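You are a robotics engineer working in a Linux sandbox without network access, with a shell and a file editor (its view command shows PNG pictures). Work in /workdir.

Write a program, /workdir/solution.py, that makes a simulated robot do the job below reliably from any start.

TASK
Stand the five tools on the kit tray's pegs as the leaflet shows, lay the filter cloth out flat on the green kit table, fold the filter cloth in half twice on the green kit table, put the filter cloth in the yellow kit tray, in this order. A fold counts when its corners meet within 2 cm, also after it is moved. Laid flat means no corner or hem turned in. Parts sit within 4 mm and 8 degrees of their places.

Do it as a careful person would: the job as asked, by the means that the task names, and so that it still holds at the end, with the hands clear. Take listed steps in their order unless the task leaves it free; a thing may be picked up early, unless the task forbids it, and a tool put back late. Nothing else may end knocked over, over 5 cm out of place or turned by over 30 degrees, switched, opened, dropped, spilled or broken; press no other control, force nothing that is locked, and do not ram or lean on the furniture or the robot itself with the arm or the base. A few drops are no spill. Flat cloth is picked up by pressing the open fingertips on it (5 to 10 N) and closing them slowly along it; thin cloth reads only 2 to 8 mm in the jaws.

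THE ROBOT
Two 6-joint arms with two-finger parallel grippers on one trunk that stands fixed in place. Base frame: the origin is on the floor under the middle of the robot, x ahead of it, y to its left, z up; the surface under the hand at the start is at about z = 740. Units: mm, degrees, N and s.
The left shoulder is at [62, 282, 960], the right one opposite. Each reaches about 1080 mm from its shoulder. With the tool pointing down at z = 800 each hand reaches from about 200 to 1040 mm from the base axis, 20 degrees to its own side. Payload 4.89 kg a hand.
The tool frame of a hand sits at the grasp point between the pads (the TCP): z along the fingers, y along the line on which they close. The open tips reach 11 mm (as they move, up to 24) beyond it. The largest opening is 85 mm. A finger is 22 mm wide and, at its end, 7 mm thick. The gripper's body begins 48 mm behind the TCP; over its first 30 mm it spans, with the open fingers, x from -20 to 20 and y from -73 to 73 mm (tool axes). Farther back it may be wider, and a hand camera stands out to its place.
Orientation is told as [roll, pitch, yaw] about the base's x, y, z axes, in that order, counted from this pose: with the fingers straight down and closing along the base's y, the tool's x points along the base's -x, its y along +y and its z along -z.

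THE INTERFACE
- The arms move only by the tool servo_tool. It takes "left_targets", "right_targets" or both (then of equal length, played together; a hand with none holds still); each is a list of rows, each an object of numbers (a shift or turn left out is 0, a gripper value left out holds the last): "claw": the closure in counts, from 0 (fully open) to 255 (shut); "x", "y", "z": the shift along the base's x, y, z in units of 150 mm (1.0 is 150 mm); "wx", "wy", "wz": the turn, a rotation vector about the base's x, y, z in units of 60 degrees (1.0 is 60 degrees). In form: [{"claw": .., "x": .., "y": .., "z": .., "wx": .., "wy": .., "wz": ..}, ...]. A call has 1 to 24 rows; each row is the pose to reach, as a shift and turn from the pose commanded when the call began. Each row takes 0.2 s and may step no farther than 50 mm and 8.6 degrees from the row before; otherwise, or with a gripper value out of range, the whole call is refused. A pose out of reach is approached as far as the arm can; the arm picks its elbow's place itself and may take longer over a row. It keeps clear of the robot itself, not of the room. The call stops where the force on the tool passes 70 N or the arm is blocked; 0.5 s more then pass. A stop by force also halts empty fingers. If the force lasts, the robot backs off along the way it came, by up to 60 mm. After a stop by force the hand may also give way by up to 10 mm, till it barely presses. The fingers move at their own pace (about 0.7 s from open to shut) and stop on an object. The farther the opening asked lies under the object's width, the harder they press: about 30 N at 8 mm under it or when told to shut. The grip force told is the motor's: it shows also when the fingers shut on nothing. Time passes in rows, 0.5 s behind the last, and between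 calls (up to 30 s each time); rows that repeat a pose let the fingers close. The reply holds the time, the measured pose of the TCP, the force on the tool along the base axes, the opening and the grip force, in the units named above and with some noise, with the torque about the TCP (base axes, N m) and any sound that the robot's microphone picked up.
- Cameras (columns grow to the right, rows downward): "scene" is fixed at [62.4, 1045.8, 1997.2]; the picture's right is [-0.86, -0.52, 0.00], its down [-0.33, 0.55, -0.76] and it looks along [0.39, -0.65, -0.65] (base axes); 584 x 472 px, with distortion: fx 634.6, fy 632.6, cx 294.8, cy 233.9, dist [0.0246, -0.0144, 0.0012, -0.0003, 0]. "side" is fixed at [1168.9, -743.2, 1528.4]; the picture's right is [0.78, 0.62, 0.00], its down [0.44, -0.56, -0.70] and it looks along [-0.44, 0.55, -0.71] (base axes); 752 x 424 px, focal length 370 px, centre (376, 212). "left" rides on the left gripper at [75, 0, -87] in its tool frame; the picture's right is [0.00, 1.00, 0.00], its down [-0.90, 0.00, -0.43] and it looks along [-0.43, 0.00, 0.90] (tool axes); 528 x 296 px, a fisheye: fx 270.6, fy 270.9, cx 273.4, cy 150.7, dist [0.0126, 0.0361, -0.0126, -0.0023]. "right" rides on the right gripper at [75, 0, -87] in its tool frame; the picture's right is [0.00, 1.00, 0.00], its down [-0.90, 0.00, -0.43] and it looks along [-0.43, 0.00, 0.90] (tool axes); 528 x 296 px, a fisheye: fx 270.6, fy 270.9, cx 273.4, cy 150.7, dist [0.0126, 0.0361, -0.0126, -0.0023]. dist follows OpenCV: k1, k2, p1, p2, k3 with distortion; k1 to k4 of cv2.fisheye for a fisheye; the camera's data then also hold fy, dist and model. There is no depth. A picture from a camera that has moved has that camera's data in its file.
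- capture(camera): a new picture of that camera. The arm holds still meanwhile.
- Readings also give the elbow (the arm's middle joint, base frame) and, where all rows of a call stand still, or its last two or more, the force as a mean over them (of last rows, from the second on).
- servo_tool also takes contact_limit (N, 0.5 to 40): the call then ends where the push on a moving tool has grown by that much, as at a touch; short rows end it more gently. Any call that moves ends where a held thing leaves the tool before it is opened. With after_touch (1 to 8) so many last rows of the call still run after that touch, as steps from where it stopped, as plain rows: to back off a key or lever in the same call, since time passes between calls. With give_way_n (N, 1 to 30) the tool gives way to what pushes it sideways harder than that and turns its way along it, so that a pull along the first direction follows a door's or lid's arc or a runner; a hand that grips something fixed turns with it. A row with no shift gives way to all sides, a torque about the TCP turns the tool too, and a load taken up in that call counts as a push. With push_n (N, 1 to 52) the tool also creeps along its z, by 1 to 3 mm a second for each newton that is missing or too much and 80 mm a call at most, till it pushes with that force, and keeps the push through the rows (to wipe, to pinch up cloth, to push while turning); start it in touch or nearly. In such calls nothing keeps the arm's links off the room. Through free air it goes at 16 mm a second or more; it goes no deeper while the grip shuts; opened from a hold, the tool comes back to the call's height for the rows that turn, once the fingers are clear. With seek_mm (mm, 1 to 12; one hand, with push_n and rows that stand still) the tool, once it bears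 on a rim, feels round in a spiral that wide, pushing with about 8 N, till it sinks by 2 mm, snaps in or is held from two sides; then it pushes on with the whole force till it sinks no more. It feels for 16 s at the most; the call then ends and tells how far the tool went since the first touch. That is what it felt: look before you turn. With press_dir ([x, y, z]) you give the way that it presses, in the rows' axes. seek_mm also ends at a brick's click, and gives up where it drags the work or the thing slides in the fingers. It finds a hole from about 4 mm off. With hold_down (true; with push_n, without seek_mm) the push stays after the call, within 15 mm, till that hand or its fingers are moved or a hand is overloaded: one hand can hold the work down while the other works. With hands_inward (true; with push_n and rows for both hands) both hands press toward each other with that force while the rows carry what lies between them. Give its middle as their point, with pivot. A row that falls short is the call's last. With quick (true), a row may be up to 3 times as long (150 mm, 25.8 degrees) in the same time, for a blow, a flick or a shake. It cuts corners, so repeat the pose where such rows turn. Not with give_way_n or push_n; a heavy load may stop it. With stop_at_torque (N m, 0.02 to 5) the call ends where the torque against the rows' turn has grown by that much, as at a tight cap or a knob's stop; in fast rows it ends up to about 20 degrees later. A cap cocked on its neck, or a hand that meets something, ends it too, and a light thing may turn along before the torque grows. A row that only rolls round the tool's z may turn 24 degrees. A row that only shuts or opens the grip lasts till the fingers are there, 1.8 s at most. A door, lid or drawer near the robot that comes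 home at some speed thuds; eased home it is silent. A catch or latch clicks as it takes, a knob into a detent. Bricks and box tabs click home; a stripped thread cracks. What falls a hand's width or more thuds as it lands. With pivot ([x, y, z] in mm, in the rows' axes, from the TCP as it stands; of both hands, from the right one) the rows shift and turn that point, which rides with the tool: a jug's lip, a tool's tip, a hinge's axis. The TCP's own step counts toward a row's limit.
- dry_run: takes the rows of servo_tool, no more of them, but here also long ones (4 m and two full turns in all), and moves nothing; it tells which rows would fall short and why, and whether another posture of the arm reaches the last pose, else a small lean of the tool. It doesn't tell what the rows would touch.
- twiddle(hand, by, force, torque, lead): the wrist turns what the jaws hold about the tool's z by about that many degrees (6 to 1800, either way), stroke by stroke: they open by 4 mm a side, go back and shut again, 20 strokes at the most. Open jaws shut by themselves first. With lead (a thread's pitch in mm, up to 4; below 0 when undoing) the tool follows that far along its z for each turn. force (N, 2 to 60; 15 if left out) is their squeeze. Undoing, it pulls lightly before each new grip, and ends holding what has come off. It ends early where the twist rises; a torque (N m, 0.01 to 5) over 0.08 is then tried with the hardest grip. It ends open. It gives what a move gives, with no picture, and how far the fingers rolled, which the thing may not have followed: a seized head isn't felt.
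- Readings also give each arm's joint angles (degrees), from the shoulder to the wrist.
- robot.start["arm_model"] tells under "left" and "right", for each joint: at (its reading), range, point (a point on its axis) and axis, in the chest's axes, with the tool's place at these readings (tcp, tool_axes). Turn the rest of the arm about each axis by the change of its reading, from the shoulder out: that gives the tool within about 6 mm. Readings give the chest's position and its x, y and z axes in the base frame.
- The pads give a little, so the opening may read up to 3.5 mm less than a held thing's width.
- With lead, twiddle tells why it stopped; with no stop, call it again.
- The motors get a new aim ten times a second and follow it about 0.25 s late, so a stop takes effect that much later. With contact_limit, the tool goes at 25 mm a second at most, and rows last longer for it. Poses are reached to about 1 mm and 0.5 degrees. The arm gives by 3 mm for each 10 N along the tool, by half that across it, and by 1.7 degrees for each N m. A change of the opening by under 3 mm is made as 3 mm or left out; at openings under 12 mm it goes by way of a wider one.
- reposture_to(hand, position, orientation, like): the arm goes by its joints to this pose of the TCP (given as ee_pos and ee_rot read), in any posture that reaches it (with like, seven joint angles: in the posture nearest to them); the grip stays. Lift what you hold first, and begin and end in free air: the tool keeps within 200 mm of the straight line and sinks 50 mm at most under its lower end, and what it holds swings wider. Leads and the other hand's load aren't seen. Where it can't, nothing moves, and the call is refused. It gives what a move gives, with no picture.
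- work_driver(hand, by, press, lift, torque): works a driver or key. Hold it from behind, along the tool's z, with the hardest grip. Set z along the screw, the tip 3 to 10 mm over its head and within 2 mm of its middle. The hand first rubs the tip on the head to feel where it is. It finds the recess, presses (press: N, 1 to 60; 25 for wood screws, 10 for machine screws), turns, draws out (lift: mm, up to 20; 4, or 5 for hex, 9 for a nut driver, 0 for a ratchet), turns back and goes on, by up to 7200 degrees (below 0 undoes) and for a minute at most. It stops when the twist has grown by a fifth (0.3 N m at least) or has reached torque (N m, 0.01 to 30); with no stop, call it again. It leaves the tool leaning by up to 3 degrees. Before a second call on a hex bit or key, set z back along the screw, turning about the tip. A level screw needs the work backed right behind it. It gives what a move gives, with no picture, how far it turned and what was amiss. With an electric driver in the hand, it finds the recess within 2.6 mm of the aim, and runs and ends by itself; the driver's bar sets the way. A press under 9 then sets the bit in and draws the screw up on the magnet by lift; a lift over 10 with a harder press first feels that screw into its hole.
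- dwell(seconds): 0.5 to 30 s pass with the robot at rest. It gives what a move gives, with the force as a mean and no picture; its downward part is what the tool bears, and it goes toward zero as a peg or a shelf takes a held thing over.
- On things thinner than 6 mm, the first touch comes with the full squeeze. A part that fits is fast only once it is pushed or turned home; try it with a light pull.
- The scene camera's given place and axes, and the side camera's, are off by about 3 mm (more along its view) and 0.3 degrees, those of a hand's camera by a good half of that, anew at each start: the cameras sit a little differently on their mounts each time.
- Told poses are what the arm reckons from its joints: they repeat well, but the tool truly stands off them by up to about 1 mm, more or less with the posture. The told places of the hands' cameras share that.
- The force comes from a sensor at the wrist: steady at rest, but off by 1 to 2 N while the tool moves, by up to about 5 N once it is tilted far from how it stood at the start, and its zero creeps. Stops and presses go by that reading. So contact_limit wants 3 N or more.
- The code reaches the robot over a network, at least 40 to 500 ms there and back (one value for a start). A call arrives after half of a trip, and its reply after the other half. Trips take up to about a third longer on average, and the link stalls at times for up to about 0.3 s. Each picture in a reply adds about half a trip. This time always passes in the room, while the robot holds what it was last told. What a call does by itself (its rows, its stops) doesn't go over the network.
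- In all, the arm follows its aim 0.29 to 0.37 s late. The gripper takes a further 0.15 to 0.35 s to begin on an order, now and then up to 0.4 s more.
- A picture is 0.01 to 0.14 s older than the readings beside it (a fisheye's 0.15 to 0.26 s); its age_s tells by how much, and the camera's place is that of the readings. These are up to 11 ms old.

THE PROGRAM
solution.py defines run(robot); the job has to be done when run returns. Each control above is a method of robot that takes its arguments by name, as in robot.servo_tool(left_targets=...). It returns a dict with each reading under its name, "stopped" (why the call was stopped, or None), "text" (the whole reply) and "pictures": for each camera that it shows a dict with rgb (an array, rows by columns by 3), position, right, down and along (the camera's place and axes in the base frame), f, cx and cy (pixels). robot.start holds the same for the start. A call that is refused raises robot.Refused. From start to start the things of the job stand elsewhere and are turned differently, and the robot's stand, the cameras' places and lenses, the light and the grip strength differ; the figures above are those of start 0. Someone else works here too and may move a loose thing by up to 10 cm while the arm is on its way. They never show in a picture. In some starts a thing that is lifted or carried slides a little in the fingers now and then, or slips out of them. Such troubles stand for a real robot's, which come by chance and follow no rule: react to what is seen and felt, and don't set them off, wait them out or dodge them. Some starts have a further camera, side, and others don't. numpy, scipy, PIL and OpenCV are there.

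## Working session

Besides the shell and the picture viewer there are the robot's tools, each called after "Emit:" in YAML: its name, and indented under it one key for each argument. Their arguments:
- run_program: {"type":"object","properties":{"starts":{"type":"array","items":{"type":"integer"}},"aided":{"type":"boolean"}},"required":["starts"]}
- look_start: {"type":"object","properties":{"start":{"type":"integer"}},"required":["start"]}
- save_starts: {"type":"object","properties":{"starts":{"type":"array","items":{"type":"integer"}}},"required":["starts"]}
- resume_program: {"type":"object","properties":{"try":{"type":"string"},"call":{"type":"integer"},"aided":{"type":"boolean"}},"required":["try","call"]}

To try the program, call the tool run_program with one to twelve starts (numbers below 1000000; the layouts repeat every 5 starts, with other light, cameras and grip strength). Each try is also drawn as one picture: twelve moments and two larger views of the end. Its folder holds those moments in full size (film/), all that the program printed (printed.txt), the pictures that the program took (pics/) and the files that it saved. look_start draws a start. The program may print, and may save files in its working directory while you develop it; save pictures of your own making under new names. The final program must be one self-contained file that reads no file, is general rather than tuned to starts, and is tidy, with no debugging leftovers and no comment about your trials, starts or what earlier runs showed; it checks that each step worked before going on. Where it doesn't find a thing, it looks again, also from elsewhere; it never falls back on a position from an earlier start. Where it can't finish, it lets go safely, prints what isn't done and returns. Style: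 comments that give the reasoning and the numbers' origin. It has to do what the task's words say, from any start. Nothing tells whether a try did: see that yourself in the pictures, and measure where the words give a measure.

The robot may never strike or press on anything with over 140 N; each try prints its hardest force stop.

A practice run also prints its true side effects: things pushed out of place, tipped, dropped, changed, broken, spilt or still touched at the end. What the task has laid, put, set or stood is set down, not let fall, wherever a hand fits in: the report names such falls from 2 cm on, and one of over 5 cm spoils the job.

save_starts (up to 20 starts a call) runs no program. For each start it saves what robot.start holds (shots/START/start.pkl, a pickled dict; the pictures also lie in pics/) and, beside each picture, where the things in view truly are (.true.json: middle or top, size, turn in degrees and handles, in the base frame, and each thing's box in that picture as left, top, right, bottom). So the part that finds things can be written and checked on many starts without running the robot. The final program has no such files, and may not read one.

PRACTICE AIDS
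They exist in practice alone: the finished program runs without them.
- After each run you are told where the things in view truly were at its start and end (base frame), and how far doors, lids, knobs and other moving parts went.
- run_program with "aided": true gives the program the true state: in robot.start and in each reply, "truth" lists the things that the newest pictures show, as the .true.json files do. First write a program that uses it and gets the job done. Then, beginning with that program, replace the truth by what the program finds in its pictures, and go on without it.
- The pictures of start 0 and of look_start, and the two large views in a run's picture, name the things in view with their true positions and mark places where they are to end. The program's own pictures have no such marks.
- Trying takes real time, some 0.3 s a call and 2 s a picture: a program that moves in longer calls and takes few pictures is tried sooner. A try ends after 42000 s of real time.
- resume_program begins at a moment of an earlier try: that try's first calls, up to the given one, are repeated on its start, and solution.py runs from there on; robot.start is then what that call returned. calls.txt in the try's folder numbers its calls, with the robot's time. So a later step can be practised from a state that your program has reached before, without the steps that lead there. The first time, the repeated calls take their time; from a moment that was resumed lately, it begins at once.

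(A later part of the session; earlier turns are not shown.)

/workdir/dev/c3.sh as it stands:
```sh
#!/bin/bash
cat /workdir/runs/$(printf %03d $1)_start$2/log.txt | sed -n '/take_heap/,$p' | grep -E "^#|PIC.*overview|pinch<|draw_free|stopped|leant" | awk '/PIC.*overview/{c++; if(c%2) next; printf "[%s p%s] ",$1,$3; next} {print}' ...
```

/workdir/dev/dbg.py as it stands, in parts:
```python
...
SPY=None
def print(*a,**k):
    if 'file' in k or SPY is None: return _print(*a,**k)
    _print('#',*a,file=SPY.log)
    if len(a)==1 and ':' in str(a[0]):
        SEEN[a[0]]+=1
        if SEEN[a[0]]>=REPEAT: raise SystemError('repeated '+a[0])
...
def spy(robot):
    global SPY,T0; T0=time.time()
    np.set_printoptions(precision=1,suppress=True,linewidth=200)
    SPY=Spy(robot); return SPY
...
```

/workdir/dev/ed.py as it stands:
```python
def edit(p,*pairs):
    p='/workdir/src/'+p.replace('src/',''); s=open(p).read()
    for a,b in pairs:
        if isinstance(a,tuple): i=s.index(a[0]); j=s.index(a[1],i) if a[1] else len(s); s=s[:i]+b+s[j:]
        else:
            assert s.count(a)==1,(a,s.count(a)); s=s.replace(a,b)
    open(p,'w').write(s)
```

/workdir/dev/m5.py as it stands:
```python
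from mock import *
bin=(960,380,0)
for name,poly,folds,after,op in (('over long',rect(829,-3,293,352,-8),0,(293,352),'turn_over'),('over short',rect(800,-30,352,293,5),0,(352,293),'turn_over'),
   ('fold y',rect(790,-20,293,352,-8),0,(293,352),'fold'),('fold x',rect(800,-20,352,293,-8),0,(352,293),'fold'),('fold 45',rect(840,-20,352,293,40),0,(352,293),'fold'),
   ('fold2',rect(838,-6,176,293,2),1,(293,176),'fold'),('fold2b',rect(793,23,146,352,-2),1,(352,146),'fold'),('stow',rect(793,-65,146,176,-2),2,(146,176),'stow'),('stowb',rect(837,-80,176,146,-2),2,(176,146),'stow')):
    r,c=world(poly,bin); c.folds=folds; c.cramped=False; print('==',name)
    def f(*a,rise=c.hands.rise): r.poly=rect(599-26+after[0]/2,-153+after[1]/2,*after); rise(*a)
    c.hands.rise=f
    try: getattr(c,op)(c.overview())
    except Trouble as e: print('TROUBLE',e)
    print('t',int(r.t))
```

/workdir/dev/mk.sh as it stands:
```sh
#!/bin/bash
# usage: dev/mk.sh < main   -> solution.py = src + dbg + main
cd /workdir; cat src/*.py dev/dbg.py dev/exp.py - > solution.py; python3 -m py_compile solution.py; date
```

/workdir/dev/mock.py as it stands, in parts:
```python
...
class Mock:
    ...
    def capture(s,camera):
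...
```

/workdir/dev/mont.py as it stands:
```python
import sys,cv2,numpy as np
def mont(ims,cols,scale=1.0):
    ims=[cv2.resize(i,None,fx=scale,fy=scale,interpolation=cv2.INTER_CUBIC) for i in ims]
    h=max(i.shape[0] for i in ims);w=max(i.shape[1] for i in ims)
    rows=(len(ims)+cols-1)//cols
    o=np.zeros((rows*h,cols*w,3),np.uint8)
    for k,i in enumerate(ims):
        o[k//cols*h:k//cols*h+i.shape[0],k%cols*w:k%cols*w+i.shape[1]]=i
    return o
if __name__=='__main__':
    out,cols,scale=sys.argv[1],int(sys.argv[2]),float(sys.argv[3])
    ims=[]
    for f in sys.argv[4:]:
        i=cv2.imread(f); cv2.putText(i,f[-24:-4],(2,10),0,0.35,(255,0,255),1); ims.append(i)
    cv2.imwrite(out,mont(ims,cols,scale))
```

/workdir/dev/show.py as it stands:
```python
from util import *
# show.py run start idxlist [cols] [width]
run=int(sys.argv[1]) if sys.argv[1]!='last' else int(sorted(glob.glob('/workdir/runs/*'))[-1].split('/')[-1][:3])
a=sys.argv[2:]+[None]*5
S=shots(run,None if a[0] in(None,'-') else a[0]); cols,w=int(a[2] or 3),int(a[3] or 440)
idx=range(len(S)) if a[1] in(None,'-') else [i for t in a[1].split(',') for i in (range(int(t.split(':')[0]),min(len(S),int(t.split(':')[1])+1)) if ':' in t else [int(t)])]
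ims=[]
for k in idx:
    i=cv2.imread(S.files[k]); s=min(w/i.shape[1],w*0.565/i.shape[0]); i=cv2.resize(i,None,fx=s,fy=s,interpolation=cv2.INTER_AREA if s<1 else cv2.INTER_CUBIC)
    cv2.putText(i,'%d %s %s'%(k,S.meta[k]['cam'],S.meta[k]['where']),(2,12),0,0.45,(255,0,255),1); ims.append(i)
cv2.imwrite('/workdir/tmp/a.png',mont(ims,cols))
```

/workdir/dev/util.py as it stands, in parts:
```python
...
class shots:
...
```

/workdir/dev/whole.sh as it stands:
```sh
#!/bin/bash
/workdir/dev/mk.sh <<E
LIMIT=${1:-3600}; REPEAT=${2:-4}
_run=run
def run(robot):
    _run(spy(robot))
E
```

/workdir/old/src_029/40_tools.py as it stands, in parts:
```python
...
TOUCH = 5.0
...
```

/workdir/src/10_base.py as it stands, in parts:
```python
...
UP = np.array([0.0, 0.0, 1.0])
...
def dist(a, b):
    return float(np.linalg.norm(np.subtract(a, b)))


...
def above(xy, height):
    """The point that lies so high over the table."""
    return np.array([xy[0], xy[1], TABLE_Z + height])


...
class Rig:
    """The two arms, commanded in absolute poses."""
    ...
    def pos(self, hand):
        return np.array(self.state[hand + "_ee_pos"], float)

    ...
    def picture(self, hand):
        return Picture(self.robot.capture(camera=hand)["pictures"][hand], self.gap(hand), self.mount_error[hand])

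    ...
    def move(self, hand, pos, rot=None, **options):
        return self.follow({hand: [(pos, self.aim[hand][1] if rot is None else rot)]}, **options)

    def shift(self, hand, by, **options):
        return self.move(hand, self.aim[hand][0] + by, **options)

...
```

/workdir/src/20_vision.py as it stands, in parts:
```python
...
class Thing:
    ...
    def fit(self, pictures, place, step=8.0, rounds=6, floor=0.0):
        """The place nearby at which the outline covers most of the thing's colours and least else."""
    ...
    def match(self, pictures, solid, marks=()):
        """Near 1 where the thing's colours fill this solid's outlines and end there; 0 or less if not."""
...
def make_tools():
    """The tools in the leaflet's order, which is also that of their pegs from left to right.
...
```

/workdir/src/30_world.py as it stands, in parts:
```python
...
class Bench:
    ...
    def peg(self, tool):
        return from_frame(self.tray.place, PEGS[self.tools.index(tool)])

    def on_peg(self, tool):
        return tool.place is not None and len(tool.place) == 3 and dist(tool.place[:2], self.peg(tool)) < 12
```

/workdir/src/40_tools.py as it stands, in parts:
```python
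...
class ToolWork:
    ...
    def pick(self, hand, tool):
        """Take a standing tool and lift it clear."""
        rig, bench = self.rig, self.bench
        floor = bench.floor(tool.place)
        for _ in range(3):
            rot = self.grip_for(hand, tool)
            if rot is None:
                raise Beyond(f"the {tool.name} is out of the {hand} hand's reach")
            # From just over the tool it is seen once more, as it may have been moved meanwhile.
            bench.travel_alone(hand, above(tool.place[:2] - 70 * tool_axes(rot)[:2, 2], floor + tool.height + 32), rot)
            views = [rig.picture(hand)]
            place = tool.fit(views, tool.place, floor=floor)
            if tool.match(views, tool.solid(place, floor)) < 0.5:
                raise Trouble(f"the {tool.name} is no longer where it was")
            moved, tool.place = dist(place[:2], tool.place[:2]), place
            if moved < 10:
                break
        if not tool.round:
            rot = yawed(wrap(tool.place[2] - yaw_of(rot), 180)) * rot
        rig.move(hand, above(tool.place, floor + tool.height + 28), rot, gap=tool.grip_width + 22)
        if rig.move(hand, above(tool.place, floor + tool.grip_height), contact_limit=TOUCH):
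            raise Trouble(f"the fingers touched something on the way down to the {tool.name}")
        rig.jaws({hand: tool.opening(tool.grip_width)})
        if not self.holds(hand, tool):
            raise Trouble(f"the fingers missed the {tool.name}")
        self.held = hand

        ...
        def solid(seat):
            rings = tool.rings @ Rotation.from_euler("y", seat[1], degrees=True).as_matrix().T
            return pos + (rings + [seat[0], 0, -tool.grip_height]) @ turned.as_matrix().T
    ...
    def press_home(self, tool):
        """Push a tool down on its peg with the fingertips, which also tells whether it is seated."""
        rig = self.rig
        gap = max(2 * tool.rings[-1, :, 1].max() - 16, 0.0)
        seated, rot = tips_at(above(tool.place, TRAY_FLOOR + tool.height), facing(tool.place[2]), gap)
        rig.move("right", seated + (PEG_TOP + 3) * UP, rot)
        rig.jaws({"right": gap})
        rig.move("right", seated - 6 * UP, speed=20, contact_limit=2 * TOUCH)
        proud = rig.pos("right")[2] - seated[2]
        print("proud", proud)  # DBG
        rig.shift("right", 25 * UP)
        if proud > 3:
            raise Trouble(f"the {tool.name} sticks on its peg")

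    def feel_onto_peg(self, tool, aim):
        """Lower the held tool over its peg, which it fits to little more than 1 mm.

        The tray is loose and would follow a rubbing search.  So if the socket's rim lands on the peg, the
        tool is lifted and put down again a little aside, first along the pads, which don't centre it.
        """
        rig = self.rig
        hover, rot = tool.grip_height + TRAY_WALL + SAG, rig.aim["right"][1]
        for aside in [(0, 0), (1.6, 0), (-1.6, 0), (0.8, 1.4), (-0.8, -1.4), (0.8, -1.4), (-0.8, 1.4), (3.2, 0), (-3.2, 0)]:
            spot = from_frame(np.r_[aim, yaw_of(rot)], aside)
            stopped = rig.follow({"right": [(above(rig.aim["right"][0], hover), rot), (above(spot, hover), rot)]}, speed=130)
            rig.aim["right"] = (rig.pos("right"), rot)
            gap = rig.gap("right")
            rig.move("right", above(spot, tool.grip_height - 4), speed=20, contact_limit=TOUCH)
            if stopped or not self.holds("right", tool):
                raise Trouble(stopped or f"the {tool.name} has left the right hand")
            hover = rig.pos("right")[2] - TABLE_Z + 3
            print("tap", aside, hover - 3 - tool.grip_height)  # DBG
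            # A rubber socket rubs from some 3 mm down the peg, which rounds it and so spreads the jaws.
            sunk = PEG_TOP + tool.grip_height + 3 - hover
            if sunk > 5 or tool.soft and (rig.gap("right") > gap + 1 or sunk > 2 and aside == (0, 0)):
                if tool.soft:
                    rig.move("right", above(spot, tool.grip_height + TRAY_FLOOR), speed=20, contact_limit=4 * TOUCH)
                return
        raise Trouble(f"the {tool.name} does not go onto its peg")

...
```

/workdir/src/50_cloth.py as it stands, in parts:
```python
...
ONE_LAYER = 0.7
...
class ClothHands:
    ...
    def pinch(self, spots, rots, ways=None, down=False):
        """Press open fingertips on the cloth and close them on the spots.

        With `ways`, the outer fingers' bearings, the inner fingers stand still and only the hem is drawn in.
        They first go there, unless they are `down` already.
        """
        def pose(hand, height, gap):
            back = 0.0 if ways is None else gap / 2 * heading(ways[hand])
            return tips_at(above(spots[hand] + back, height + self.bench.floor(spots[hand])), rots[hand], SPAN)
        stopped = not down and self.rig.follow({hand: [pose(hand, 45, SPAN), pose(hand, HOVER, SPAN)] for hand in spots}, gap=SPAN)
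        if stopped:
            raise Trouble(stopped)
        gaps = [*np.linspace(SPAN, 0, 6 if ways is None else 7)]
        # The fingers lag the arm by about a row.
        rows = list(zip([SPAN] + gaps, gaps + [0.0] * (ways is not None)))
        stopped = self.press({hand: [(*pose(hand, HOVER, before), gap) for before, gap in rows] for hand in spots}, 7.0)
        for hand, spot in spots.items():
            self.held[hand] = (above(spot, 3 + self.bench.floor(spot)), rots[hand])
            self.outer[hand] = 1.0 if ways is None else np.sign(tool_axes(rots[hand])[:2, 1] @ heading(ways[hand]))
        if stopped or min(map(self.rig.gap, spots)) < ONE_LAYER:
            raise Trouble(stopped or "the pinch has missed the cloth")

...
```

```bash
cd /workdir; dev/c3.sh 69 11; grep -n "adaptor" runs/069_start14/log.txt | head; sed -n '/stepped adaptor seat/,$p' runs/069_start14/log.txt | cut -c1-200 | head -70
```

```text
# heap bare 0.0
111 t264/399 draw_free<lift_out L [914.6,264.3,435.8] [0,-18,-10] g3.6/28
# bin [953.  224.6   3.2] [ 12.  154.4  -3.2]
# bin [965. 379.   0.] [0. 0. 0.]
[135 p33] # folds 0 excess [-157.7 -101.5] fill 1.028 flaws [1133, 1261, 1993, 843] [736.8 -89.4  99.3] 0
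# plans
# heap bare 0.0
[159 p40] # folds 0 excess [-109.7 -165.3] fill 1.047 flaws [1606, 979, 1960, 724] [768.5 -48.2  79.8] 0
  plan (1976, [856, 74], [741, -197], 0, 0, None)
166 t399/769 stretch<lay_open L [705.9,91.6,347.8] [0,8,-38] g3.3/28 R [690.3,-150.1,346.5] [0,-35,9] g3.3/27 TOUCH
[175 p44] # folds 0 excess [ -50.6 -153. ] fill 1.053 flaws [2528, 1265, 886, 1469] [ 813.6 -100.    91. ] 0
  plan (1791, [890, 75], [723, -220], 0, 180, None)
# filter cloth: the pinch has missed the cloth
[192 p52] # folds 0 excess [ -50.1 -146.3] fill 1.035 flaws [2856, 876, 1155, 1093] [811.3 -96.   88.8] 0
  plan (2171, [862, 85], [688, -39], -1, 180, None)
199 t481/994 stretch<lay_open L [704.4,72.2,345.3] [0,0,-92] g8.2/27 R [704.8,-127.1,345.1] [0,0,98] g2.6/6 TOUCH
[209 p56] # folds 0 excess [ -5.1 -27. ] fill 0.999 flaws [673, 1470, 72, 690] [799.  -12.   -0.3] 0
# wipe [973.1 120.1] 44 3 9.714555228862704
# filter cloth: the pinch has missed the cloth
[225 p62] # folds 0 excess [ -7.4 -20.9] fill 0.992 flaws [632, 1346, 73, 89] [799.   -9.1  -0.9] 0
# wipe [628.9 129.6] 134 19 5.872340570976374
# wipe [ 656.  -153.4] -91 12 0.9616477908572763
[239 p64] # folds 0 excess [ -4. -13.] fill 0.993 flaws [89, 194, 98, 1222] [797.  -9. 180.] 0
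# wipe [ 965. -151.] 315 4 11.220050922027207
# wipe [ 797.  -155.5] -87 9 15.536231885945167
[253 p66] # folds 0 excess [ 0.1 -3.2] fill 0.989 flaws [79, 47, 58, 104] [803. -18.   0.] 0
[261 p68] # slid [ 3.3 -0.8  0.9] 324.99993896484375 287.99993896484375
[269 p70] # slid [1.  0.6 0. ] 320.0 288.0
# left far [927. 129.] [925. 131.] 45 114
# in jaws 21.952205053246416 [894. 112.]
# right far [ 927. -143.] [ 921. -157.] -45 86
# in jaws 25.952205053246416 [ 886. -138.]
[284 p74] # folds 1 excess [ 1.1 -0.6] fill 1.003 flaws [68, 63, 100, 64] [836.8  -9.6  88.3] 0
[292 p76] # slid [ 3.7  1.4 -1. ] 269.1816711425781 175.22035217285156
[300 p78] # slid [ 0.8 -0.2  0. ] 264.0 176.0
# left far [869.   22.1] [863.   26.9] 45 77
# in jaws 26.24991528399056 [824.8   7.9]
# right far [ 869.  -152.1] [ 869.  -150.9] -45 61
# in jaws 20.24991528399056 [ 836.8 -131.9]
[315 p82] # folds 2 excess [ 2.4 -0.4] fill 1.001 flaws [62, 74, 51, 70] [792.5 -64.1  93.4] 0
[330 p84] # folds 2 excess [0.  1.5] fill 1.012 flaws [22, 62, 66, 42] [ 763. -423.  180.] 0
# offs [[-0.2, 0.0, -2.6], [-0.2, 1.1, 0.0], [0.1, 0.6, 0.0], [0.0, -1.1, 0.0], [0.0, -1.6, 6.8]] [(0.85), (0.89), (0.96), (0.79), (0.71)]
# bin [965. 379.   0.] [ -12.  -154.4    3.2]
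# bin [953.  224.6   3.2] [0. 0. 0.]
74:# stepped adaptor seat [ 0.5 -0.5] 0.9580556861227085
75:# stepped adaptor peg [-0.2 -1.1]
87:# stepped adaptor: the stepped adaptor sticks on its peg
98:# stepped adaptor: the stepped adaptor is no longer where it was
109:# stepped adaptor: the stepped adaptor is no longer where it was
120:# stepped adaptor: the stepped adaptor is no longer where it was
131:# stepped adaptor: the stepped adaptor is no longer where it was
# stepped adaptor seat [ 0.5 -0.5] 0.9580556861227085
# stepped adaptor peg [-0.2 -1.1]
65 t125/107 feel_onto_peg<put_on_peg R [917.9,-474.5,105.0] [0,-10,90] F[-1,1,-1] g31.6/4
66 t127/109 feel_onto_peg<put_on_peg R [919.0,-475.1,82.8] [0,-10,90] F[-1,1,0] g31.6/2 stopped in row 8 (right hand): TOUCH
# tap (0, 0) 22.799999999999955
67 t128/111 feel_onto_peg<put_on_peg R [919.1,-475.8,68.9] [0,-10,90] F[1,0,2] g38.1/14 stopped in row 5 (right hand): the held thing left the tool
68 t129/112 jaws<let_go R [919.0,-475.8,69.0] [0,-10,90] F[0,1,0] g48.4/0
69 t130/114 let_go<put_on_peg R [919.2,-475.8,135.8] [0,-10,90] F[-1,0,-1] g48.4/0
70 t131/114 press_home<put_on_peg R [918.0,-475.9,138.5] [0,0,90] F[0,0,0] g48.4/0
71 t133/115 jaws<press_home R [918.1,-475.7,138.7] [0,0,90] F[0,0,0] g6.7/0
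72 t135/117 press_home<put_on_peg R [918.7,-475.5,120.5] [0,0,90] F[-1,1,1] g6.7/0 stopped in row 8 (right hand): TOUCH
# proud 10.607557629782264
73 t136/118 press_home<put_on_peg R [918.7,-475.6,145.5] [0,0,90] F[-1,0,0] g6.7/0
# stepped adaptor: the stepped adaptor sticks on its peg
74 t137/119 jaws<withdraw R [918.9,-475.7,145.2] [0,0,90] F[0,0,0] g18.8/0
75 t138/119 withdraw<recover R [918.2,-475.6,205.4] [0,0,90] F[0,0,0] g18.8/0
76 t142/122 look_over<survey L [730.1,201.2,290.6] [0,10,0] F[0,0,-1] g84.8/0 R [729.5,-419.7,289.9] [0,10,0] F[0,1,0] g85.1/0
77 PIC 16 left look_over<survey
78 PIC 17 right look_over<survey
79 t146/125 look_over<survey L [769.9,378.7,270.5] [0,10,0] F[0,0,0] g84.8/0 R [699.9,-91.5,269.3] [0,10,0] F[0,1,0] g85.1/0
80 PIC 18 left look_over<survey
81 PIC 19 right look_over<survey
82 t152/132 pick<put_on_peg L [579.8,461.2,249.9] [0,0,0] F[1,0,0] g84.8/0 R [924.5,-475.6,118.4] [0,0,86] F[0,1,0] g85.1/0
83 PIC 20 right pick<put_on_peg
# stepped adaptor: the stepped adaptor is no longer where it was
84 t153/134 jaws<withdraw R [924.6,-475.1,118.6] [0,0,86] F[0,1,0] g85.1/0
85 t154/135 withdraw<recover R [924.6,-475.2,178.4] [0,0,86] F[0,1,-1] g85.1/0
86 t158/136 look_over<survey L [729.6,201.1,290.1] [0,10,0] F[0,0,-1] g84.8/0 R [730.0,-420.8,289.8] [0,10,0] F[0,1,-1] g85.1/0
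87 PIC 21 left look_over<survey
88 PIC 22 right look_over<survey
89 t161/139 look_over<survey L [769.2,381.3,270.3] [0,10,0] F[0,0,0] g84.8/0 R [699.7,-91.3,270.4] [0,10,0] F[-1,0,-1] g85.1/0
90 PIC 23 left look_over<survey
91 PIC 24 right look_over<survey
92 t167/147 pick<put_on_peg L [580.2,460.3,249.4] [0,0,0] F[1,0,0] g84.8/0 R [924.9,-477.6,118.7] [0,0,86] F[0,0,0] g85.1/0
93 PIC 25 right pick<put_on_peg
# stepped adaptor: the stepped adaptor is no longer where it was
94 t168/148 jaws<withdraw R [924.6,-478.1,118.2] [0,0,86] F[-1,1,-1] g85.1/0
95 t169/149 withdraw<recover R [925.2,-478.2,178.2] [0,0,86] F[0,0,0] g85.1/0
96 t173/151 look_over<survey L [730.0,200.1,290.0] [0,10,0] F[0,0,0] g84.8/0 R [729.9,-421.2,290.3] [0,10,0] F[0,0,0] g85.1/0
97 PIC 26 left look_over<survey
98 PIC 27 right look_over<survey
99 t177/154 look_over<survey L [771.1,379.4,269.9] [0,10,0] F[0,0,0] g84.8/0 R [699.4,-92.8,269.5] [0,10,0] F[0,1,-1] g85.1/0
100 PIC 28 left look_over<survey
101 PIC 29 right look_over<survey
102 t184/162 pick<put_on_peg L [581.0,460.3,249.7] [0,0,0] F[0,0,0] g84.8/0 R [923.4,-474.1,118.5] [0,0,86] F[0,1,0] g85.1/0
103 PIC 30 right pick<put_on_peg
# stepped adaptor: the stepped adaptor is no longer where it was
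104 t185/164 jaws<withdraw R [923.6,-475.1,118.6] [0,0,86] F[0,0,-1] g85.1/0
105 t186/165 withdraw<recover R [923.3,-475.2,178.8] [0,0,86] F[-1,0,0] g85.1/0
106 t190/167 look_over<survey L [730.4,200.5,290.0] [0,10,0] F[0,0,-1] g84.8/0 R [730.3,-421.2,290.1] [0,10,0] F[0,0,0] g85.1/0
107 PIC 31 left look_over<survey
108 PIC 32 right look_over<survey
109 t193/170 look_over<survey L [771.3,378.6,270.0] [0,10,0] F[0,-1,0] g84.8/0 R [700.5,-91.5,270.3] [0,10,0] F[-1,0,0] g85.1/0
110 PIC 33 left look_over<survey
111 PIC 34 right look_over<survey
112 t200/178 pick<put_on_peg L [579.7,461.3,250.3] [0,0,0] F[0,0,0] g84.8/0 R [927.2,-479.8,118.0] [0,0,86] F[0,1,0] g85.1/0
113 PIC 35 right pick<put_on_peg
# stepped adaptor: the stepped adaptor is no longer where it was
```

View /workdir/runs/069_start14/film.png

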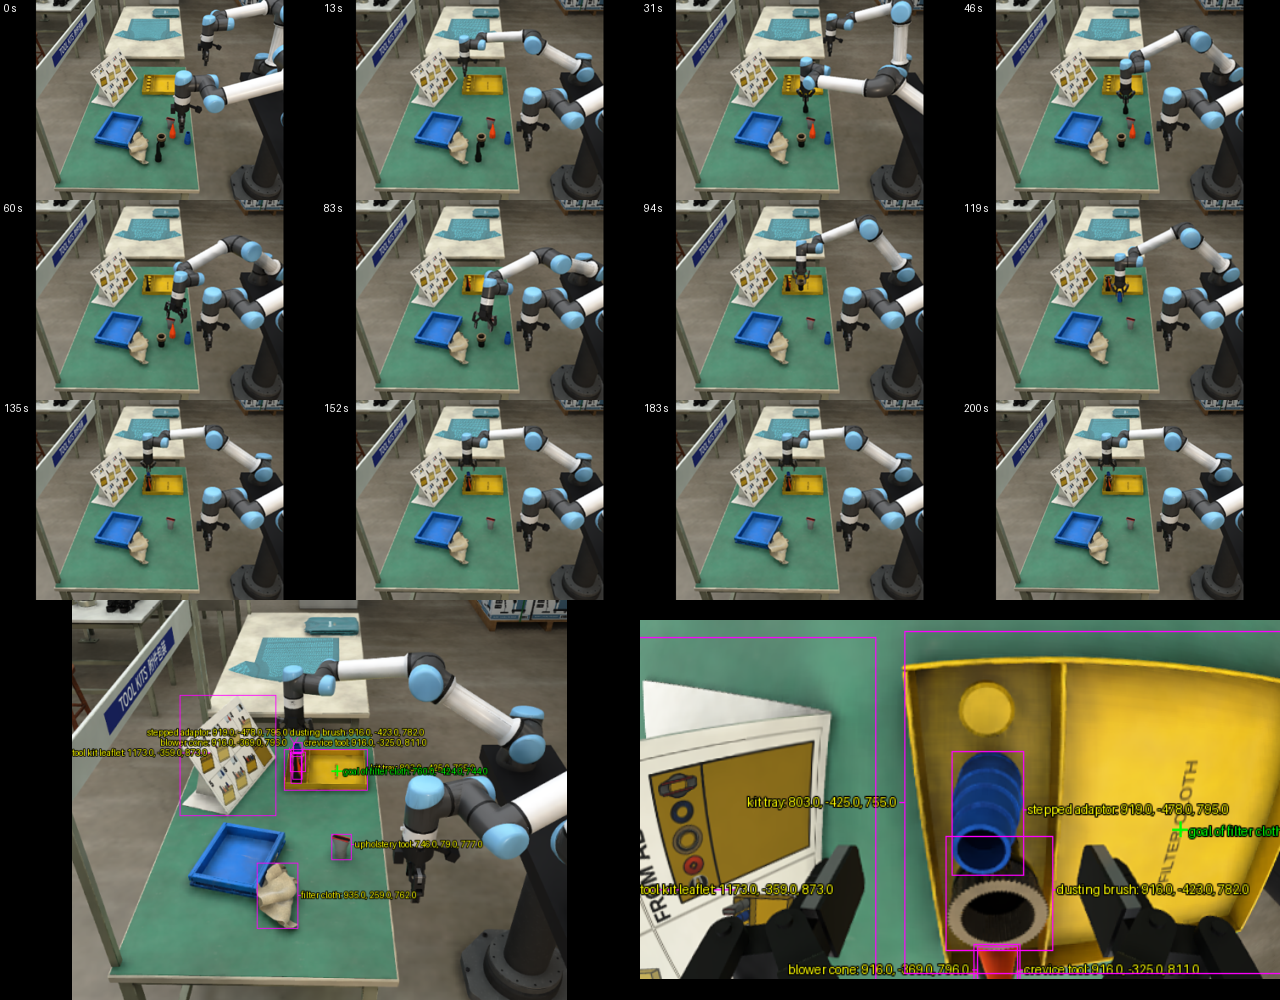

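```bash
cd /workdir; sed -n 62,76p runs/069_start14/calls.txt | cut -c1-200; cat dev/exp.py; grep -h -E "^# (proud|tap)" runs/05[1-3]*/log.txt runs/06[89]*/log.txt | grep -B1 proud; cd dev; python3 show.py 69 14 15,20 2 640
```

```text
62 119.3 s servo_tool
63 123.0 s servo_tool
64 123.0 s capture
65 124.7 s servo_tool
66 126.9 s servo_tool
67 128.1 s servo_tool
68 129.0 s servo_tool
69 130.4 s servo_tool
70 131.4 s servo_tool
71 132.8 s servo_tool
72 135.0 s servo_tool
73 136.0 s servo_tool
74 137.2 s servo_tool
75 138.5 s servo_tool
76 142.4 s servo_tool

def rep(c=None):
    c=c or ('side' if 'side' in SPY.start['pictures'] or HASSIDE else 'scene')
    C=cloth(c)
    if C is not None:
        t=[t for t in SPY.truth if t['name']=='filter cloth'][0]
        _print(SPY.n,(C-[0,0,740]).astype(int).tolist(),'spread',int(max(dist(a,b) for a in C for b in C)),t['lies_open'],t['top_z']-740,'gaps',SPY.last['left_finger_gap'],SPY.last['right_finger_gap'])
    return C
HASSIDE=False
def watch(cls,*names,cam=None):
    for n in names:
        def w(self,*a,_f=getattr(cls,n),**k):
            try: return _f(self,*a,**k)
            finally: _print(_f.__name__,end=' '); rep(cam)
        setattr(cls,n,w)
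def quick(robot,tray,mount,bin,near,folds):
    rig,b=setup(robot,tray,mount,False); b.bin.place=np.array(bin,float); b.front=599.
    b.top=(GRID[...,0]>603)&(GRID[...,1]>-736)&(GRID[...,1]<536)
    for t in b.tools: t.place=np.r_[b.peg(t),ToolWork(b).wanted_yaw(t)]
    c=ClothWork(b); c.near=np.array(near,float); c.in_bin=False; c.folds=folds; return c
def snap(rig,side=False):
    for h in HANDS: rig.picture(h)
    if side: rep()
def base42(robot,near=(750,-36),folds=0):
    c=quick(robot,(805,-424,0),[1.278,1.222,0.779,0.156,-0.056,-0.017],(959,379,0),near,folds)
    c.cramped=False; c.bin_home=np.array([1068.4,120.1,-13.8]); return c
def closeup(c,p,yaws=(0,90,-90),hand=None,h=35):
    p=np.array(p[:2],float); hand=hand or ('left' if p[1]>-40 else 'right')
    for yaw in yaws:
        pos=above(p+35*heading(yaw),h+15); c.bench.travel_alone(hand,pos,within_reach(hand,pos,facing(yaw))); c.rig.picture(hand)
def base22(robot,near=(829,-3),folds=0):
    c=quick(robot,(805,-424,0),[-0.929,0.431,-0.069,0.14,-0.073,-0.04],(959,382,0),near,folds)
    c.cramped=False; c.bin_home=np.array([990.4,159.7,26.6]); return c
def look(c):
    o=c.overview(); return o,c.folds_seen(o)
def ear(at=(600,220),note=''):
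    C=cloth('scene'); i=int(np.argmin(np.linalg.norm(C[:,:2]-at,axis=1))); k=(C[i-1]+C[(i+1)%4]-C[(i+2)%4])
    print(note,'ear',C[i]-[0,0,740],'inward %.0f'%(dist(k[:2],C[i,:2])),'home',k[:2]); return C[i],k[:2]
def lows(c,k,yaws,hand='left'):
    for y in yaws:
        c.bench.travel({hand:tips_at(above(k[:2]+30*heading(y),22),facing(y,30),MAX_GAP)},MAX_GAP); c.rig.picture(hand)
# tap (0, 0) 22.399999999999977
# proud 0.7075576297822863
--
# tap (0, 0) 7.0
# proud 0.4492277192975962
--
# tap (0, 0) 21.200000000000045
# proud 0.2075576297822863
--
# tap (0, 0) 21.899999999999977
# proud 0.5075576297822408
--
# tap (0, 0) 21.799999999999955
# proud 0.5075576297822408
--
# tap (0, 0) 22.100000000000023
# proud 1.0075576297822408
--
# tap (0, 0) 21.200000000000045
# proud 0.4075576297822181
--
# tap (0, 0) 22.799999999999955
# proud 10.607557629782264
```

View /workdir/tmp/a.png

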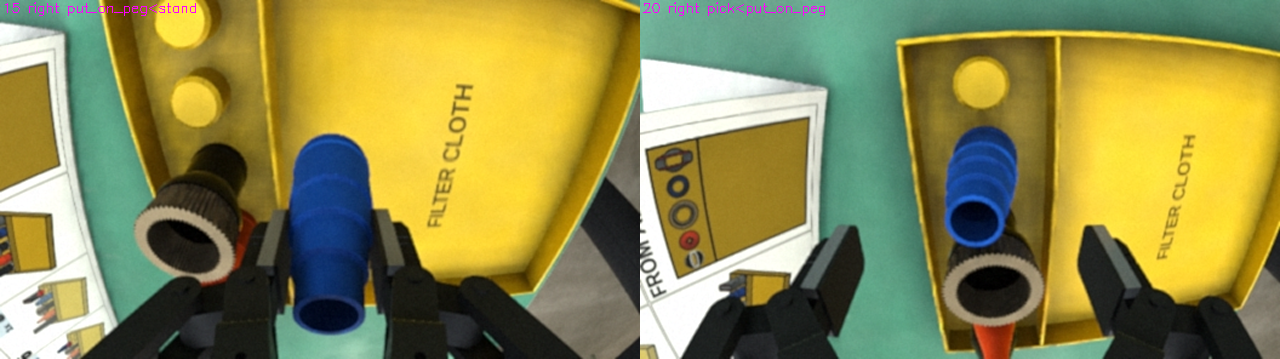

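```bash
cd /workdir; grep -h -A7 "stepped adaptor peg" runs/05[1-3]*/log.txt runs/06[89]*/log.txt | grep -E "feel_onto|adaptor peg" | cut -c1-170; grep -h -B1 "stepped adaptor peg" runs/05[1-3]*/log.txt runs/06[89]*/log.txt | grep seat
```

```text
# stepped adaptor peg [-0.5 -1.1]
65 t126/510 feel_onto_peg<put_on_peg R [917.6,-475.0,105.0] [0,-10,90] F[0,0,1] g32.5/4
66 t128/522 feel_onto_peg<put_on_peg R [918.7,-475.9,82.4] [0,-10,90] F[-1,0,0] g34.0/9 stopped in row 8 (right hand): TOUCH
67 t130/532 feel_onto_peg<put_on_peg R [917.9,-476.5,64.5] [0,-10,90] F[0,0,1] g34.5/14
# stepped adaptor peg [-0.4 -0.4]
101 t182/253 feel_onto_peg<put_on_peg R [916.6,-475.8,105.4] [0,-10,90] F[0,0,-1] g32.5/3
102 t185/258 feel_onto_peg<put_on_peg R [918.1,-476.8,81.2] [0,-10,90] F[-1,0,-2] g33.6/7 stopped in row 8 (right hand): TOUCH
103 t187/262 feel_onto_peg<put_on_peg R [917.6,-477.6,64.5] [0,-10,90] F[0,0,0] g34.4/8
# stepped adaptor peg [-0.7  0.3]
66 t158/144 feel_onto_peg<put_on_peg R [917.9,-476.0,105.4] [0,0,90] F[0,0,-1] g32.5/3
67 t161/147 feel_onto_peg<put_on_peg R [918.0,-476.4,81.9] [0,0,90] F[0,0,1] g33.7/8 stopped in row 8 (right hand): TOUCH
68 t163/150 feel_onto_peg<put_on_peg R [917.4,-475.3,64.2] [0,0,90] F[0,0,0] g34.3/8
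# stepped adaptor peg [-0.1 -1. ]
65 t136/128 feel_onto_peg<put_on_peg R [916.2,-476.8,105.3] [0,-10,90] F[-1,0,0] g32.0/2
66 t138/131 feel_onto_peg<put_on_peg R [916.9,-476.7,81.8] [0,-10,90] F[-1,0,1] g32.0/2 stopped in row 8 (right hand): TOUCH
67 t140/135 feel_onto_peg<put_on_peg R [916.3,-478.0,64.9] [0,-10,90] F[-1,0,0] g34.3/12
# stepped adaptor peg [-0.2 -1.1]
74 t167/175 feel_onto_peg<put_on_peg R [916.3,-474.5,105.1] [0,0,90] F[0,0,0] g32.4/2
75 t170/179 feel_onto_peg<put_on_peg R [916.9,-475.4,82.1] [0,0,90] F[0,0,0] g33.2/6 stopped in row 8 (right hand): TOUCH
76 t172/184 feel_onto_peg<put_on_peg R [916.6,-476.2,64.7] [0,0,90] F[1,1,1] g34.0/8
# stepped adaptor peg [-0.1 -1.5]
68 t155/130 feel_onto_peg<put_on_peg R [918.8,-476.0,105.1] [0,-5,90] F[0,0,-1] g32.7/3
69 t158/132 feel_onto_peg<put_on_peg R [919.0,-476.1,81.2] [0,-5,90] F[0,0,-1] g33.7/5 stopped in row 9 (right hand): TOUCH
70 t160/135 feel_onto_peg<put_on_peg R [918.8,-476.1,64.8] [0,-5,90] F[0,0,0] g34.6/8
# stepped adaptor peg [-0.2 -1.1]
65 t125/107 feel_onto_peg<put_on_peg R [917.9,-474.5,105.0] [0,-10,90] F[-1,1,-1] g31.6/4
66 t127/109 feel_onto_peg<put_on_peg R [919.0,-475.1,82.8] [0,-10,90] F[-1,1,0] g31.6/2 stopped in row 8 (right hand): TOUCH
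67 t128/111 feel_onto_peg<put_on_peg R [919.1,-475.8,68.9] [0,-10,90] F[1,0,2] g38.1/14 stopped in row 5 (right hand): the held thing left the tool
# stepped adaptor seat [ 1.5 -1.5] 0.9807750322244467
# stepped adaptor seat [-0.8 -2. ] 0.9792748992915683
# stepped adaptor seat [ 0.2 -1.2] 0.9701960796048182
# stepped adaptor seat [ 2. -2.] 0.9721442016712946
# stepped adaptor seat [-1.8 -0.5] 0.9517763072053989
# stepped adaptor seat [-0.2 -1. ] 0.9253254576978459
# stepped adaptor seat [ 0.5 -0.5] 0.9580556861227085
```

```bash
cd /workdir; dev/mk.sh <<'E'
def run(robot):
    rig=Rig(spy(robot))
    def tr():
        SPY.capture(camera='scene'); print([(t['name'],t['centre'],t.get('tilt')) for t in SPY.truth if t['name'] in('stepped adaptor','kit tray')])
    tr()
    seated=above((918.1,-475.7),109.9)
    for lim in (10,20,30,40):
        rig.move('right',seated-9*UP,speed=20,contact_limit=lim); print(lim,'proud',rig.pos('right')[2]-seated[2])
        rig.shift('right',8*UP); tr()
E
```

```text
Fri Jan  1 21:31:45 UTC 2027
```

Emit:
resume_program:
  try: "069_start14"
  call: 71
  aided: true

```text
start 14: the program ran to its end; ended at 145 s after 13 calls; force stops 0; side effects: wk adaptor is still touched; picture: runs/070_start14/film.png
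truly, at the start (base frame, mm): crevice tool middle [817.0, 353.0, 807.0], turned -112.0 degrees; blower cone middle [734.0, 161.0, 792.0], turned -83.0 degrees; dusting brush middle [802.0, 238.0, 778.0], turned -73.0 degrees; stepped adaptor middle [644.0, 212.0, 781.0], turned -99.0 degrees; upholstery tool middle [746.0, 79.0, 777.0], turned -112.0 degrees; filter cloth middle [935.0, 259.0, 762.0], its own corners [[880.0, 209.0, 741.0], [946.0, 144.0, 741.0], [991.0, 259.0, 791.0], [869.0, 377.0, 748.0]], 20% lying open; green kit table top [965.0, -100.0, 740.0], turned -90.0 degrees; yellow kit tray top [763.0, -425.0, 744.0], turned -90.0 degrees
truly, at the end (base frame, mm): crevice tool middle [916.0, -325.0, 811.0], turned -90.0 degrees; blower cone middle [916.0, -369.0, 796.0], turned -49.0 degrees; dusting brush middle [916.0, -423.0, 782.0], turned -54.0 degrees; stepped adaptor middle [916.0, -477.0, 785.0], turned -92.0 degrees; upholstery tool middle [746.0, 79.0, 777.0], turned -112.0 degrees; filter cloth middle [935.0, 259.0, 762.0], its own corners [[880.0, 209.0, 741.0], [946.0, 144.0, 741.0], [991.0, 259.0, 791.0], [869.0, 377.0, 748.0]], 20% lying open; green kit table top [965.0, -100.0, 740.0], turned -90.0 degrees; yellow kit tray top [761.0, -424.0, 744.0], turned -90.0 degrees; kit tray middle [803.0, -425.0, 755.0], turned -90.0 degrees; tool kit leaflet middle [1173.0, -359.0, 873.0], turned -108.0 degrees
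```

```bash
cd /workdir; cut -c1-200 runs/070*/log.txt
```

```text
1 PIC 0 scene tr [[880,209,1],[946,144,1],[991,259,51],[869,377,8]] 0.2 72.0
# [('stepped adaptor', [919.0, -478.0, 795.0], 6), ('kit tray', [803.0, -425.0, 755.0], 0)]
2 t135/2  R [918.6,-475.6,120.4] [0,0,90] F[-1,1,0] g6.7/0 stopped in row 8 (right hand): TOUCH
# 10 proud 10.5
3 t136/3  R [918.8,-475.4,128.0] [0,0,90] F[0,1,-1] g6.7/0
4 PIC 1 scene tr [[880,209,1],[946,144,1],[991,259,51],[869,377,8]] 0.2 72.0
# [('stepped adaptor', [919.0, -478.0, 795.0], 6), ('kit tray', [803.0, -425.0, 755.0], 0)]
5 t138/6  R [918.8,-475.4,118.8] [0,0,90] F[0,0,0] g6.7/0 stopped in row 7 (right hand): TOUCH
# 20 proud 8.899999999999977
6 t139/7  R [918.6,-475.3,127.0] [0,0,90] F[0,0,0] g6.7/0
7 PIC 2 scene tr [[880,209,1],[946,144,1],[991,259,51],[869,377,8]] 0.2 72.0
# [('stepped adaptor', [915.0, -477.0, 785.0], 0), ('kit tray', [803.0, -425.0, 755.0], 0)]
8 t142/10  R [917.4,-475.6,109.6] [0,0,90] F[-3,2,15] g5.6/2
# 30 proud -0.2999999999999545
9 t142/12  R [918.1,-476.3,109.9] [0,0,90] F[0,1,1] g4.8/0
10 PIC 3 scene tr [[880,209,1],[946,144,1],[991,259,51],[869,377,8]] 0.2 72.0
# [('stepped adaptor', [916.0, -477.0, 785.0], 1), ('kit tray', [803.0, -425.0, 755.0], 0)]
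11 t143/14  R [917.5,-475.4,109.5] [0,0,90] F[-4,1,14] g5.3/2
# 40 proud -0.39999999999997726
12 t144/16  R [918.2,-476.2,110.0] [0,0,90] F[-1,1,2] g4.8/0
13 PIC 4 scene tr [[880,209,1],[946,144,1],[991,259,51],[869,377,8]] 0.2 72.0
# [('stepped adaptor', [916.0, -477.0, 785.0], 1), ('kit tray', [803.0, -425.0, 755.0], 0)]
```

```bash
cd /workdir/dev; cat util.py; cat ed.py; cat > t1.py <<'E'
from util import *
S=shots(69,14)
T=make_tools()
for i in (20,25,30):
    p=S[i] if not isinstance(S[i],tuple) else S[i][0]
    t=T[3]
    pl=t.fit([p],[924,-476,0],floor=4.0); print(pl,t.match([p],t.solid(pl,4.0)))
    for k,g in ((2,(916,-423,0)),):
        pl=T[k].fit([p],g,floor=4.0); print('  ',pl,T[k].match([p],T[k].solid(pl,4.0)))
E
python3 t1.py
```

```text
import sys,glob,json,os,cv2,numpy as np
sys.path.insert(0,'/workdir/dev')
from mont import mont
def lib():
    g={}
    exec(compile(''.join(open(f).read() for f in sorted(glob.glob('/workdir/src/*.py'))),'lib','exec'),g); return g
globals().update({k:v for k,v in lib().items() if k[0]!='_'})
def rundir(n): return glob.glob('/workdir/runs/%03d_*'%n)[0]
def load(f,gap=85.2):
    d=json.load(open(f[:-4]+'.json')); d['rgb']=cv2.imread(f)[...,::-1]
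    try: return Picture(d,gap if ('left' in f or 'right' in f) else None)
    except TypeError: return Picture(d)
def pic(run,n,gap=85.2): return load(glob.glob(rundir(run)+'/pics/%03d_*.png'%n)[0],gap)
import pickle
def rdir(run,start=None): return sorted(glob.glob('/workdir/runs/%03d_start%s'%(run,'*' if start is None else start)))[0]
class shots:
    def __init__(s,run,start=None):
        d=rdir(run,start); s.meta=pickle.load(open(d+'/meta.pkl','rb'))
        s.files=sorted(glob.glob(d+'/pics/*.png'),key=lambda f:int(os.path.basename(f).split('_')[0]))[-len(s.meta):]
    def __len__(s): return len(s.meta)
    def __getitem__(s,i):
        m=s.meta[i]; f=s.files[i]; d=json.load(open(f[:-4]+'.json')); d['rgb']=cv2.imread(f)[...,::-1]
        p=Picture(d,m['gap'] if m['gap'] is not None else 85,m['mount'] if m['mount'] is not None else np.zeros(6)); p.meta=m; return p
PAL=np.array([[255,0,255],[0,140,0],[255,0,0],[0,100,255],[0,255,255],[0,0,0],[128,128,128],[200,230,255]],np.uint8)
def bgr(p): return p.rgb[...,::-1].copy()
def draw(p,solid,im=None,s=1):
    im=cv2.resize(bgr(p),None,fx=s,fy=s,interpolation=cv2.INTER_CUBIC) if im is None else im
    for r in p.project(solid): cv2.polylines(im,[np.round((r+0.5)*s-0.5).astype(np.int32)],True,(0,255,255))
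    return im
np.set_printoptions(precision=1,suppress=True,linewidth=200)
def edit(p,*pairs):
    p='/workdir/src/'+p.replace('src/',''); s=open(p).read()
    for a,b in pairs:
        if isinstance(a,tuple): i=s.index(a[0]); j=s.index(a[1],i) if a[1] else len(s); s=s[:i]+b+s[j:]
        else:
            assert s.count(a)==1,(a,s.count(a)); s=s.replace(a,b)
    open(p,'w').write(s)
[ 920. -465.    0.] 0.34202376379926636
   [ 916. -421.    0.] 0.7041245906300061
[ 919.5 -466.     0. ] 0.3181935483870968
   [ 915.8 -420.8    0. ] 0.6807409790359766
[ 919.8 -467.     0. ] 0.3036231791535545
   [ 916.  -421.8    0. ] 0.7595043809795845
```

```bash
cd /workdir/dev; grep -n on_peg ../src/*.py | grep -v put_on; python3 - <<'E'
from ed import edit
edit('40_tools.py',
('''        rig.move("right", seated - 6 * UP, speed=20, contact_limit=2 * TOUCH)
        proud = rig.pos("right")[2] - seated[2]
        print("proud", proud)  # DBG
        rig.shift("right", 25 * UP)
        if proud > 3:
''','''        # A cocked socket takes about 20 N, and snaps down only after the press has stopped.
        for force in (10, 22, 30, 30):
            rig.move("right", seated - 7 * UP, speed=20, contact_limit=force)
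            proud = rig.pos("right")[2] - seated[2]
            print("proud", force, proud)  # DBG
            if proud < 3:
                break
            rig.shift("right", 5 * UP)
        rig.shift("right", 25 * UP)
        if proud >= 3:
'''),
('sunk > 2 and aside == (0, 0)','sunk > 3 and aside == (0, 0)'),
('''            views = [rig.picture(hand)]
            place = tool.fit(views, tool.place, floor=floor)
''','''            if bench.on_peg(tool):
                # There its neighbours crowd the picture, and the peg tells its place better.
                tool.place[:2] = bench.peg(tool)
                break
            views = [rig.picture(hand)]
            place = tool.fit(views, tool.place, floor=floor)
'''))
edit('30_world.py',('dist(tool.place[:2], self.peg(tool)) < 12','dist(tool.place[:2], self.peg(tool)) < 16'))
E
cd ..; grep -n -B12 "pinch has missed" runs/069_start11/log.txt | cut -c1-220
```

```text
../src/30_world.py:400:    def on_peg(self, tool):
200-173 PIC 43 right overview<advance
201-174 t422/855 overview<advance R [749.3,67.9,280.1] [1,2,30] F[0,0,0] g0.0/22
202-175 PIC 44 right overview<advance
203-# folds 0 excess [ -50.6 -153. ] fill 1.053 flaws [2528, 1265, 886, 1469] [ 813.6 -100.    91. ] 0
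204-# plans (1791, [890, 75], [723, -220], 0, 180, None) (1942, [693, -45], [847, -276], 0, 180, None) (2108, [866, 87], [693, -43], -1, 180, None) (2211, [890, 75], [847, -276], 0, 0, None)
205-176 t430/864 take_corners<relay L [873.3,58.0,71.9] [0,0,-44] F[0,0,0] g85.1/0 R [747.2,-211.6,70.7] [0,0,-68] F[0,0,-1] g85.1/0
206-177 PIC 45 left take_corners<relay
207-# left corner [890.8  75.2] 45 130 -> [890.8  73.2] 45 103
208-178 PIC 46 right take_corners<relay
209-# right corner [ 723.5 -220.8] -157 79 -> [ 723.  -220.2] -160 65
210-179 t433/870 pinch<take_corners L [866.1,48.3,27.1] [0,0,-44] F[0,0,0] g39.9/0 R [756.0,-206.7,25.7] [0,0,-68] F[0,0,0] g39.9/0
211-180 t438/891 press<pinch L [853.1,34.9,25.9] [0,0,-44] F[1,2,6] g3.6/21 R [774.4,-199.7,25.8] [0,0,-68] F[-2,0,6] g0.0/17
212:# filter cloth: the pinch has missed the cloth
--
240-204 t496/1056 rise<unpinch L [672.0,70.8,67.3] [0,0,-92] F[0,1,0] g80.5/0 R [672.6,-128.5,66.0] [0,0,98] F[0,0,-1] g79.5/0
241-205 t500/1059 park<overview L [579.7,459.7,250.2] [0,0,0] F[0,1,0] g80.5/0
242-206 t504/1062 overview<advance R [749.6,-121.9,280.7] [0,14,-30] F[0,0,0] g0.0/23
243-207 PIC 55 right overview<advance
244-208 t508/1064 overview<advance R [749.5,68.3,280.1] [1,2,30] F[0,0,-1] g0.0/23
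245-209 PIC 56 right overview<advance
246-# folds 0 excess [ -5.1 -27. ] fill 0.999 flaws [673, 1470, 72, 690] [799.  -12.   -0.3] 0
247-# wipe [973.1 120.1] 44 3 9.714555228862704
248-210 t514/1071 wipe<smooth L [926.7,78.1,30.0] [4,-8,-46] F[0,1,0] g11.9/0 R [599.9,-520.6,250.4] [0,0,0] F[1,0,0] g11.9/0
249-211 t515/1073 wipe<smooth L [937.4,88.8,30.3] [4,-8,-46] F[0,1,1] g11.9/0
250-212 t520/1083 press<wipe L [947.9,97.3,23.9] [3,-8,-46] F[0,0,7] g40.9/1
251-213 t524/1095 press<pinch L [934.2,87.2,25.9] [0,-8,-46] F[1,2,6] g0.0/16
252:# filter cloth: the pinch has missed the cloth
```

```bash
cd /workdir/dev; python3 - <<'E'
from ed import edit
edit('50_cloth.py',
('if stopped or min(map(self.rig.gap, spots)) < ONE_LAYER:','if stopped or not down and min(map(self.rig.gap, spots)) < ONE_LAYER:'),
('They first go there, unless they are `down` already.','Fingers that are `down` already only bend a crease, and need not end up holding anything.'))
E
python3 m5.py 2>&1 | tail -1; ./whole.sh 3300 5
```

```text
t 39
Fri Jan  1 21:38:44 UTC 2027
```

Emit:
run_program:
  starts: [24]

```text
start 24: the program crashed; ended at 240 s after 151 calls; force stops 0; side effects: none; picture: runs/071_start24/film.png
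truly, at the start (base frame, mm): crevice tool middle [817.0, 353.0, 807.0], turned -112.0 degrees; blower cone middle [734.0, 161.0, 792.0], turned -83.0 degrees; dusting brush middle [802.0, 238.0, 778.0], turned -73.0 degrees; stepped adaptor middle [644.0, 212.0, 781.0], turned -99.0 degrees; upholstery tool middle [746.0, 78.0, 777.0], turned -112.0 degrees; filter cloth middle [935.0, 259.0, 762.0], its own corners [[880.0, 209.0, 741.0], [946.0, 144.0, 741.0], [991.0, 259.0, 791.0], [870.0, 377.0, 748.0]], 20% lying open; green kit table top [965.0, -100.0, 740.0], turned -90.0 degrees; yellow kit tray top [762.0, -425.0, 744.0], turned -90.0 degrees; kit tray middle [805.0, -425.0, 755.0], turned -90.0 degrees
truly, at the end (base frame, mm): crevice tool middle [917.0, -325.0, 811.0], turned -90.0 degrees; blower cone middle [918.0, -369.0, 796.0], turned -48.0 degrees; dusting brush middle [918.0, -423.0, 782.0], turned -49.0 degrees; stepped adaptor middle [788.0, 68.0, 758.0], turned 3.0 degrees; upholstery tool middle [746.0, 78.0, 777.0], turned -112.0 degrees; filter cloth middle [935.0, 259.0, 762.0], its own corners [[880.0, 209.0, 741.0], [946.0, 144.0, 741.0], [991.0, 259.0, 791.0], [870.0, 377.0, 748.0]], 20% lying open; green kit table top [965.0, -100.0, 740.0], turned -90.0 degrees; yellow kit tray top [762.0, -425.0, 744.0], turned -90.0 degrees; cloth bin middle [1070.0, 120.0, 762.0], turned -104.0 degrees
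Traceback (most recent call last):
  File "solution.py", line 1267, in stand
    return self.put_on_peg(tool)
           ~~~~~~~~~~~~~~~^^^^^^
  File "solution.py", line 1072, in put_on_peg
    self.pick("right", tool)
    ~~~~~~~~~^^^^^^^^^^^^^^^
  File "solution.py", line 990, in pick
    raise Trouble(f"the {tool.name} is no longer where it was")
<run_path>.Trouble: the stepped adaptor is no longer where it was

During handling of the above exception, another exception occurred:

Traceback (most recent call last):
  File "solution.py", line 2316, in run
    _run(spy(robot))
    ~~~~^^^^^^^^^^^^
  File "solution.py", line 2202, in run
    off_their_pegs = tool_work.stand_all()
  File "solution.py", line 1283, in stand_all
    self.stand(tool)
    ~~~~~~~~~~^^^^^^
  File "solution.py", line 1269, in stand
    print(f"{tool.name}: {trouble}")
    ~~~~~^^^^^^^^^^^^^^^^^^^^^^^^^^^
  File "solution.py", line 2257, in print
    if SEEN[a[0]]>=REPEAT: raise SystemError('repeated '+a[0])
                           ^^^^^^^^^^^^^^^^^^^^^^^^^^^^^^^^^^^
SystemError: repeated stepped adaptor: the stepped adaptor is no longer where it was
```

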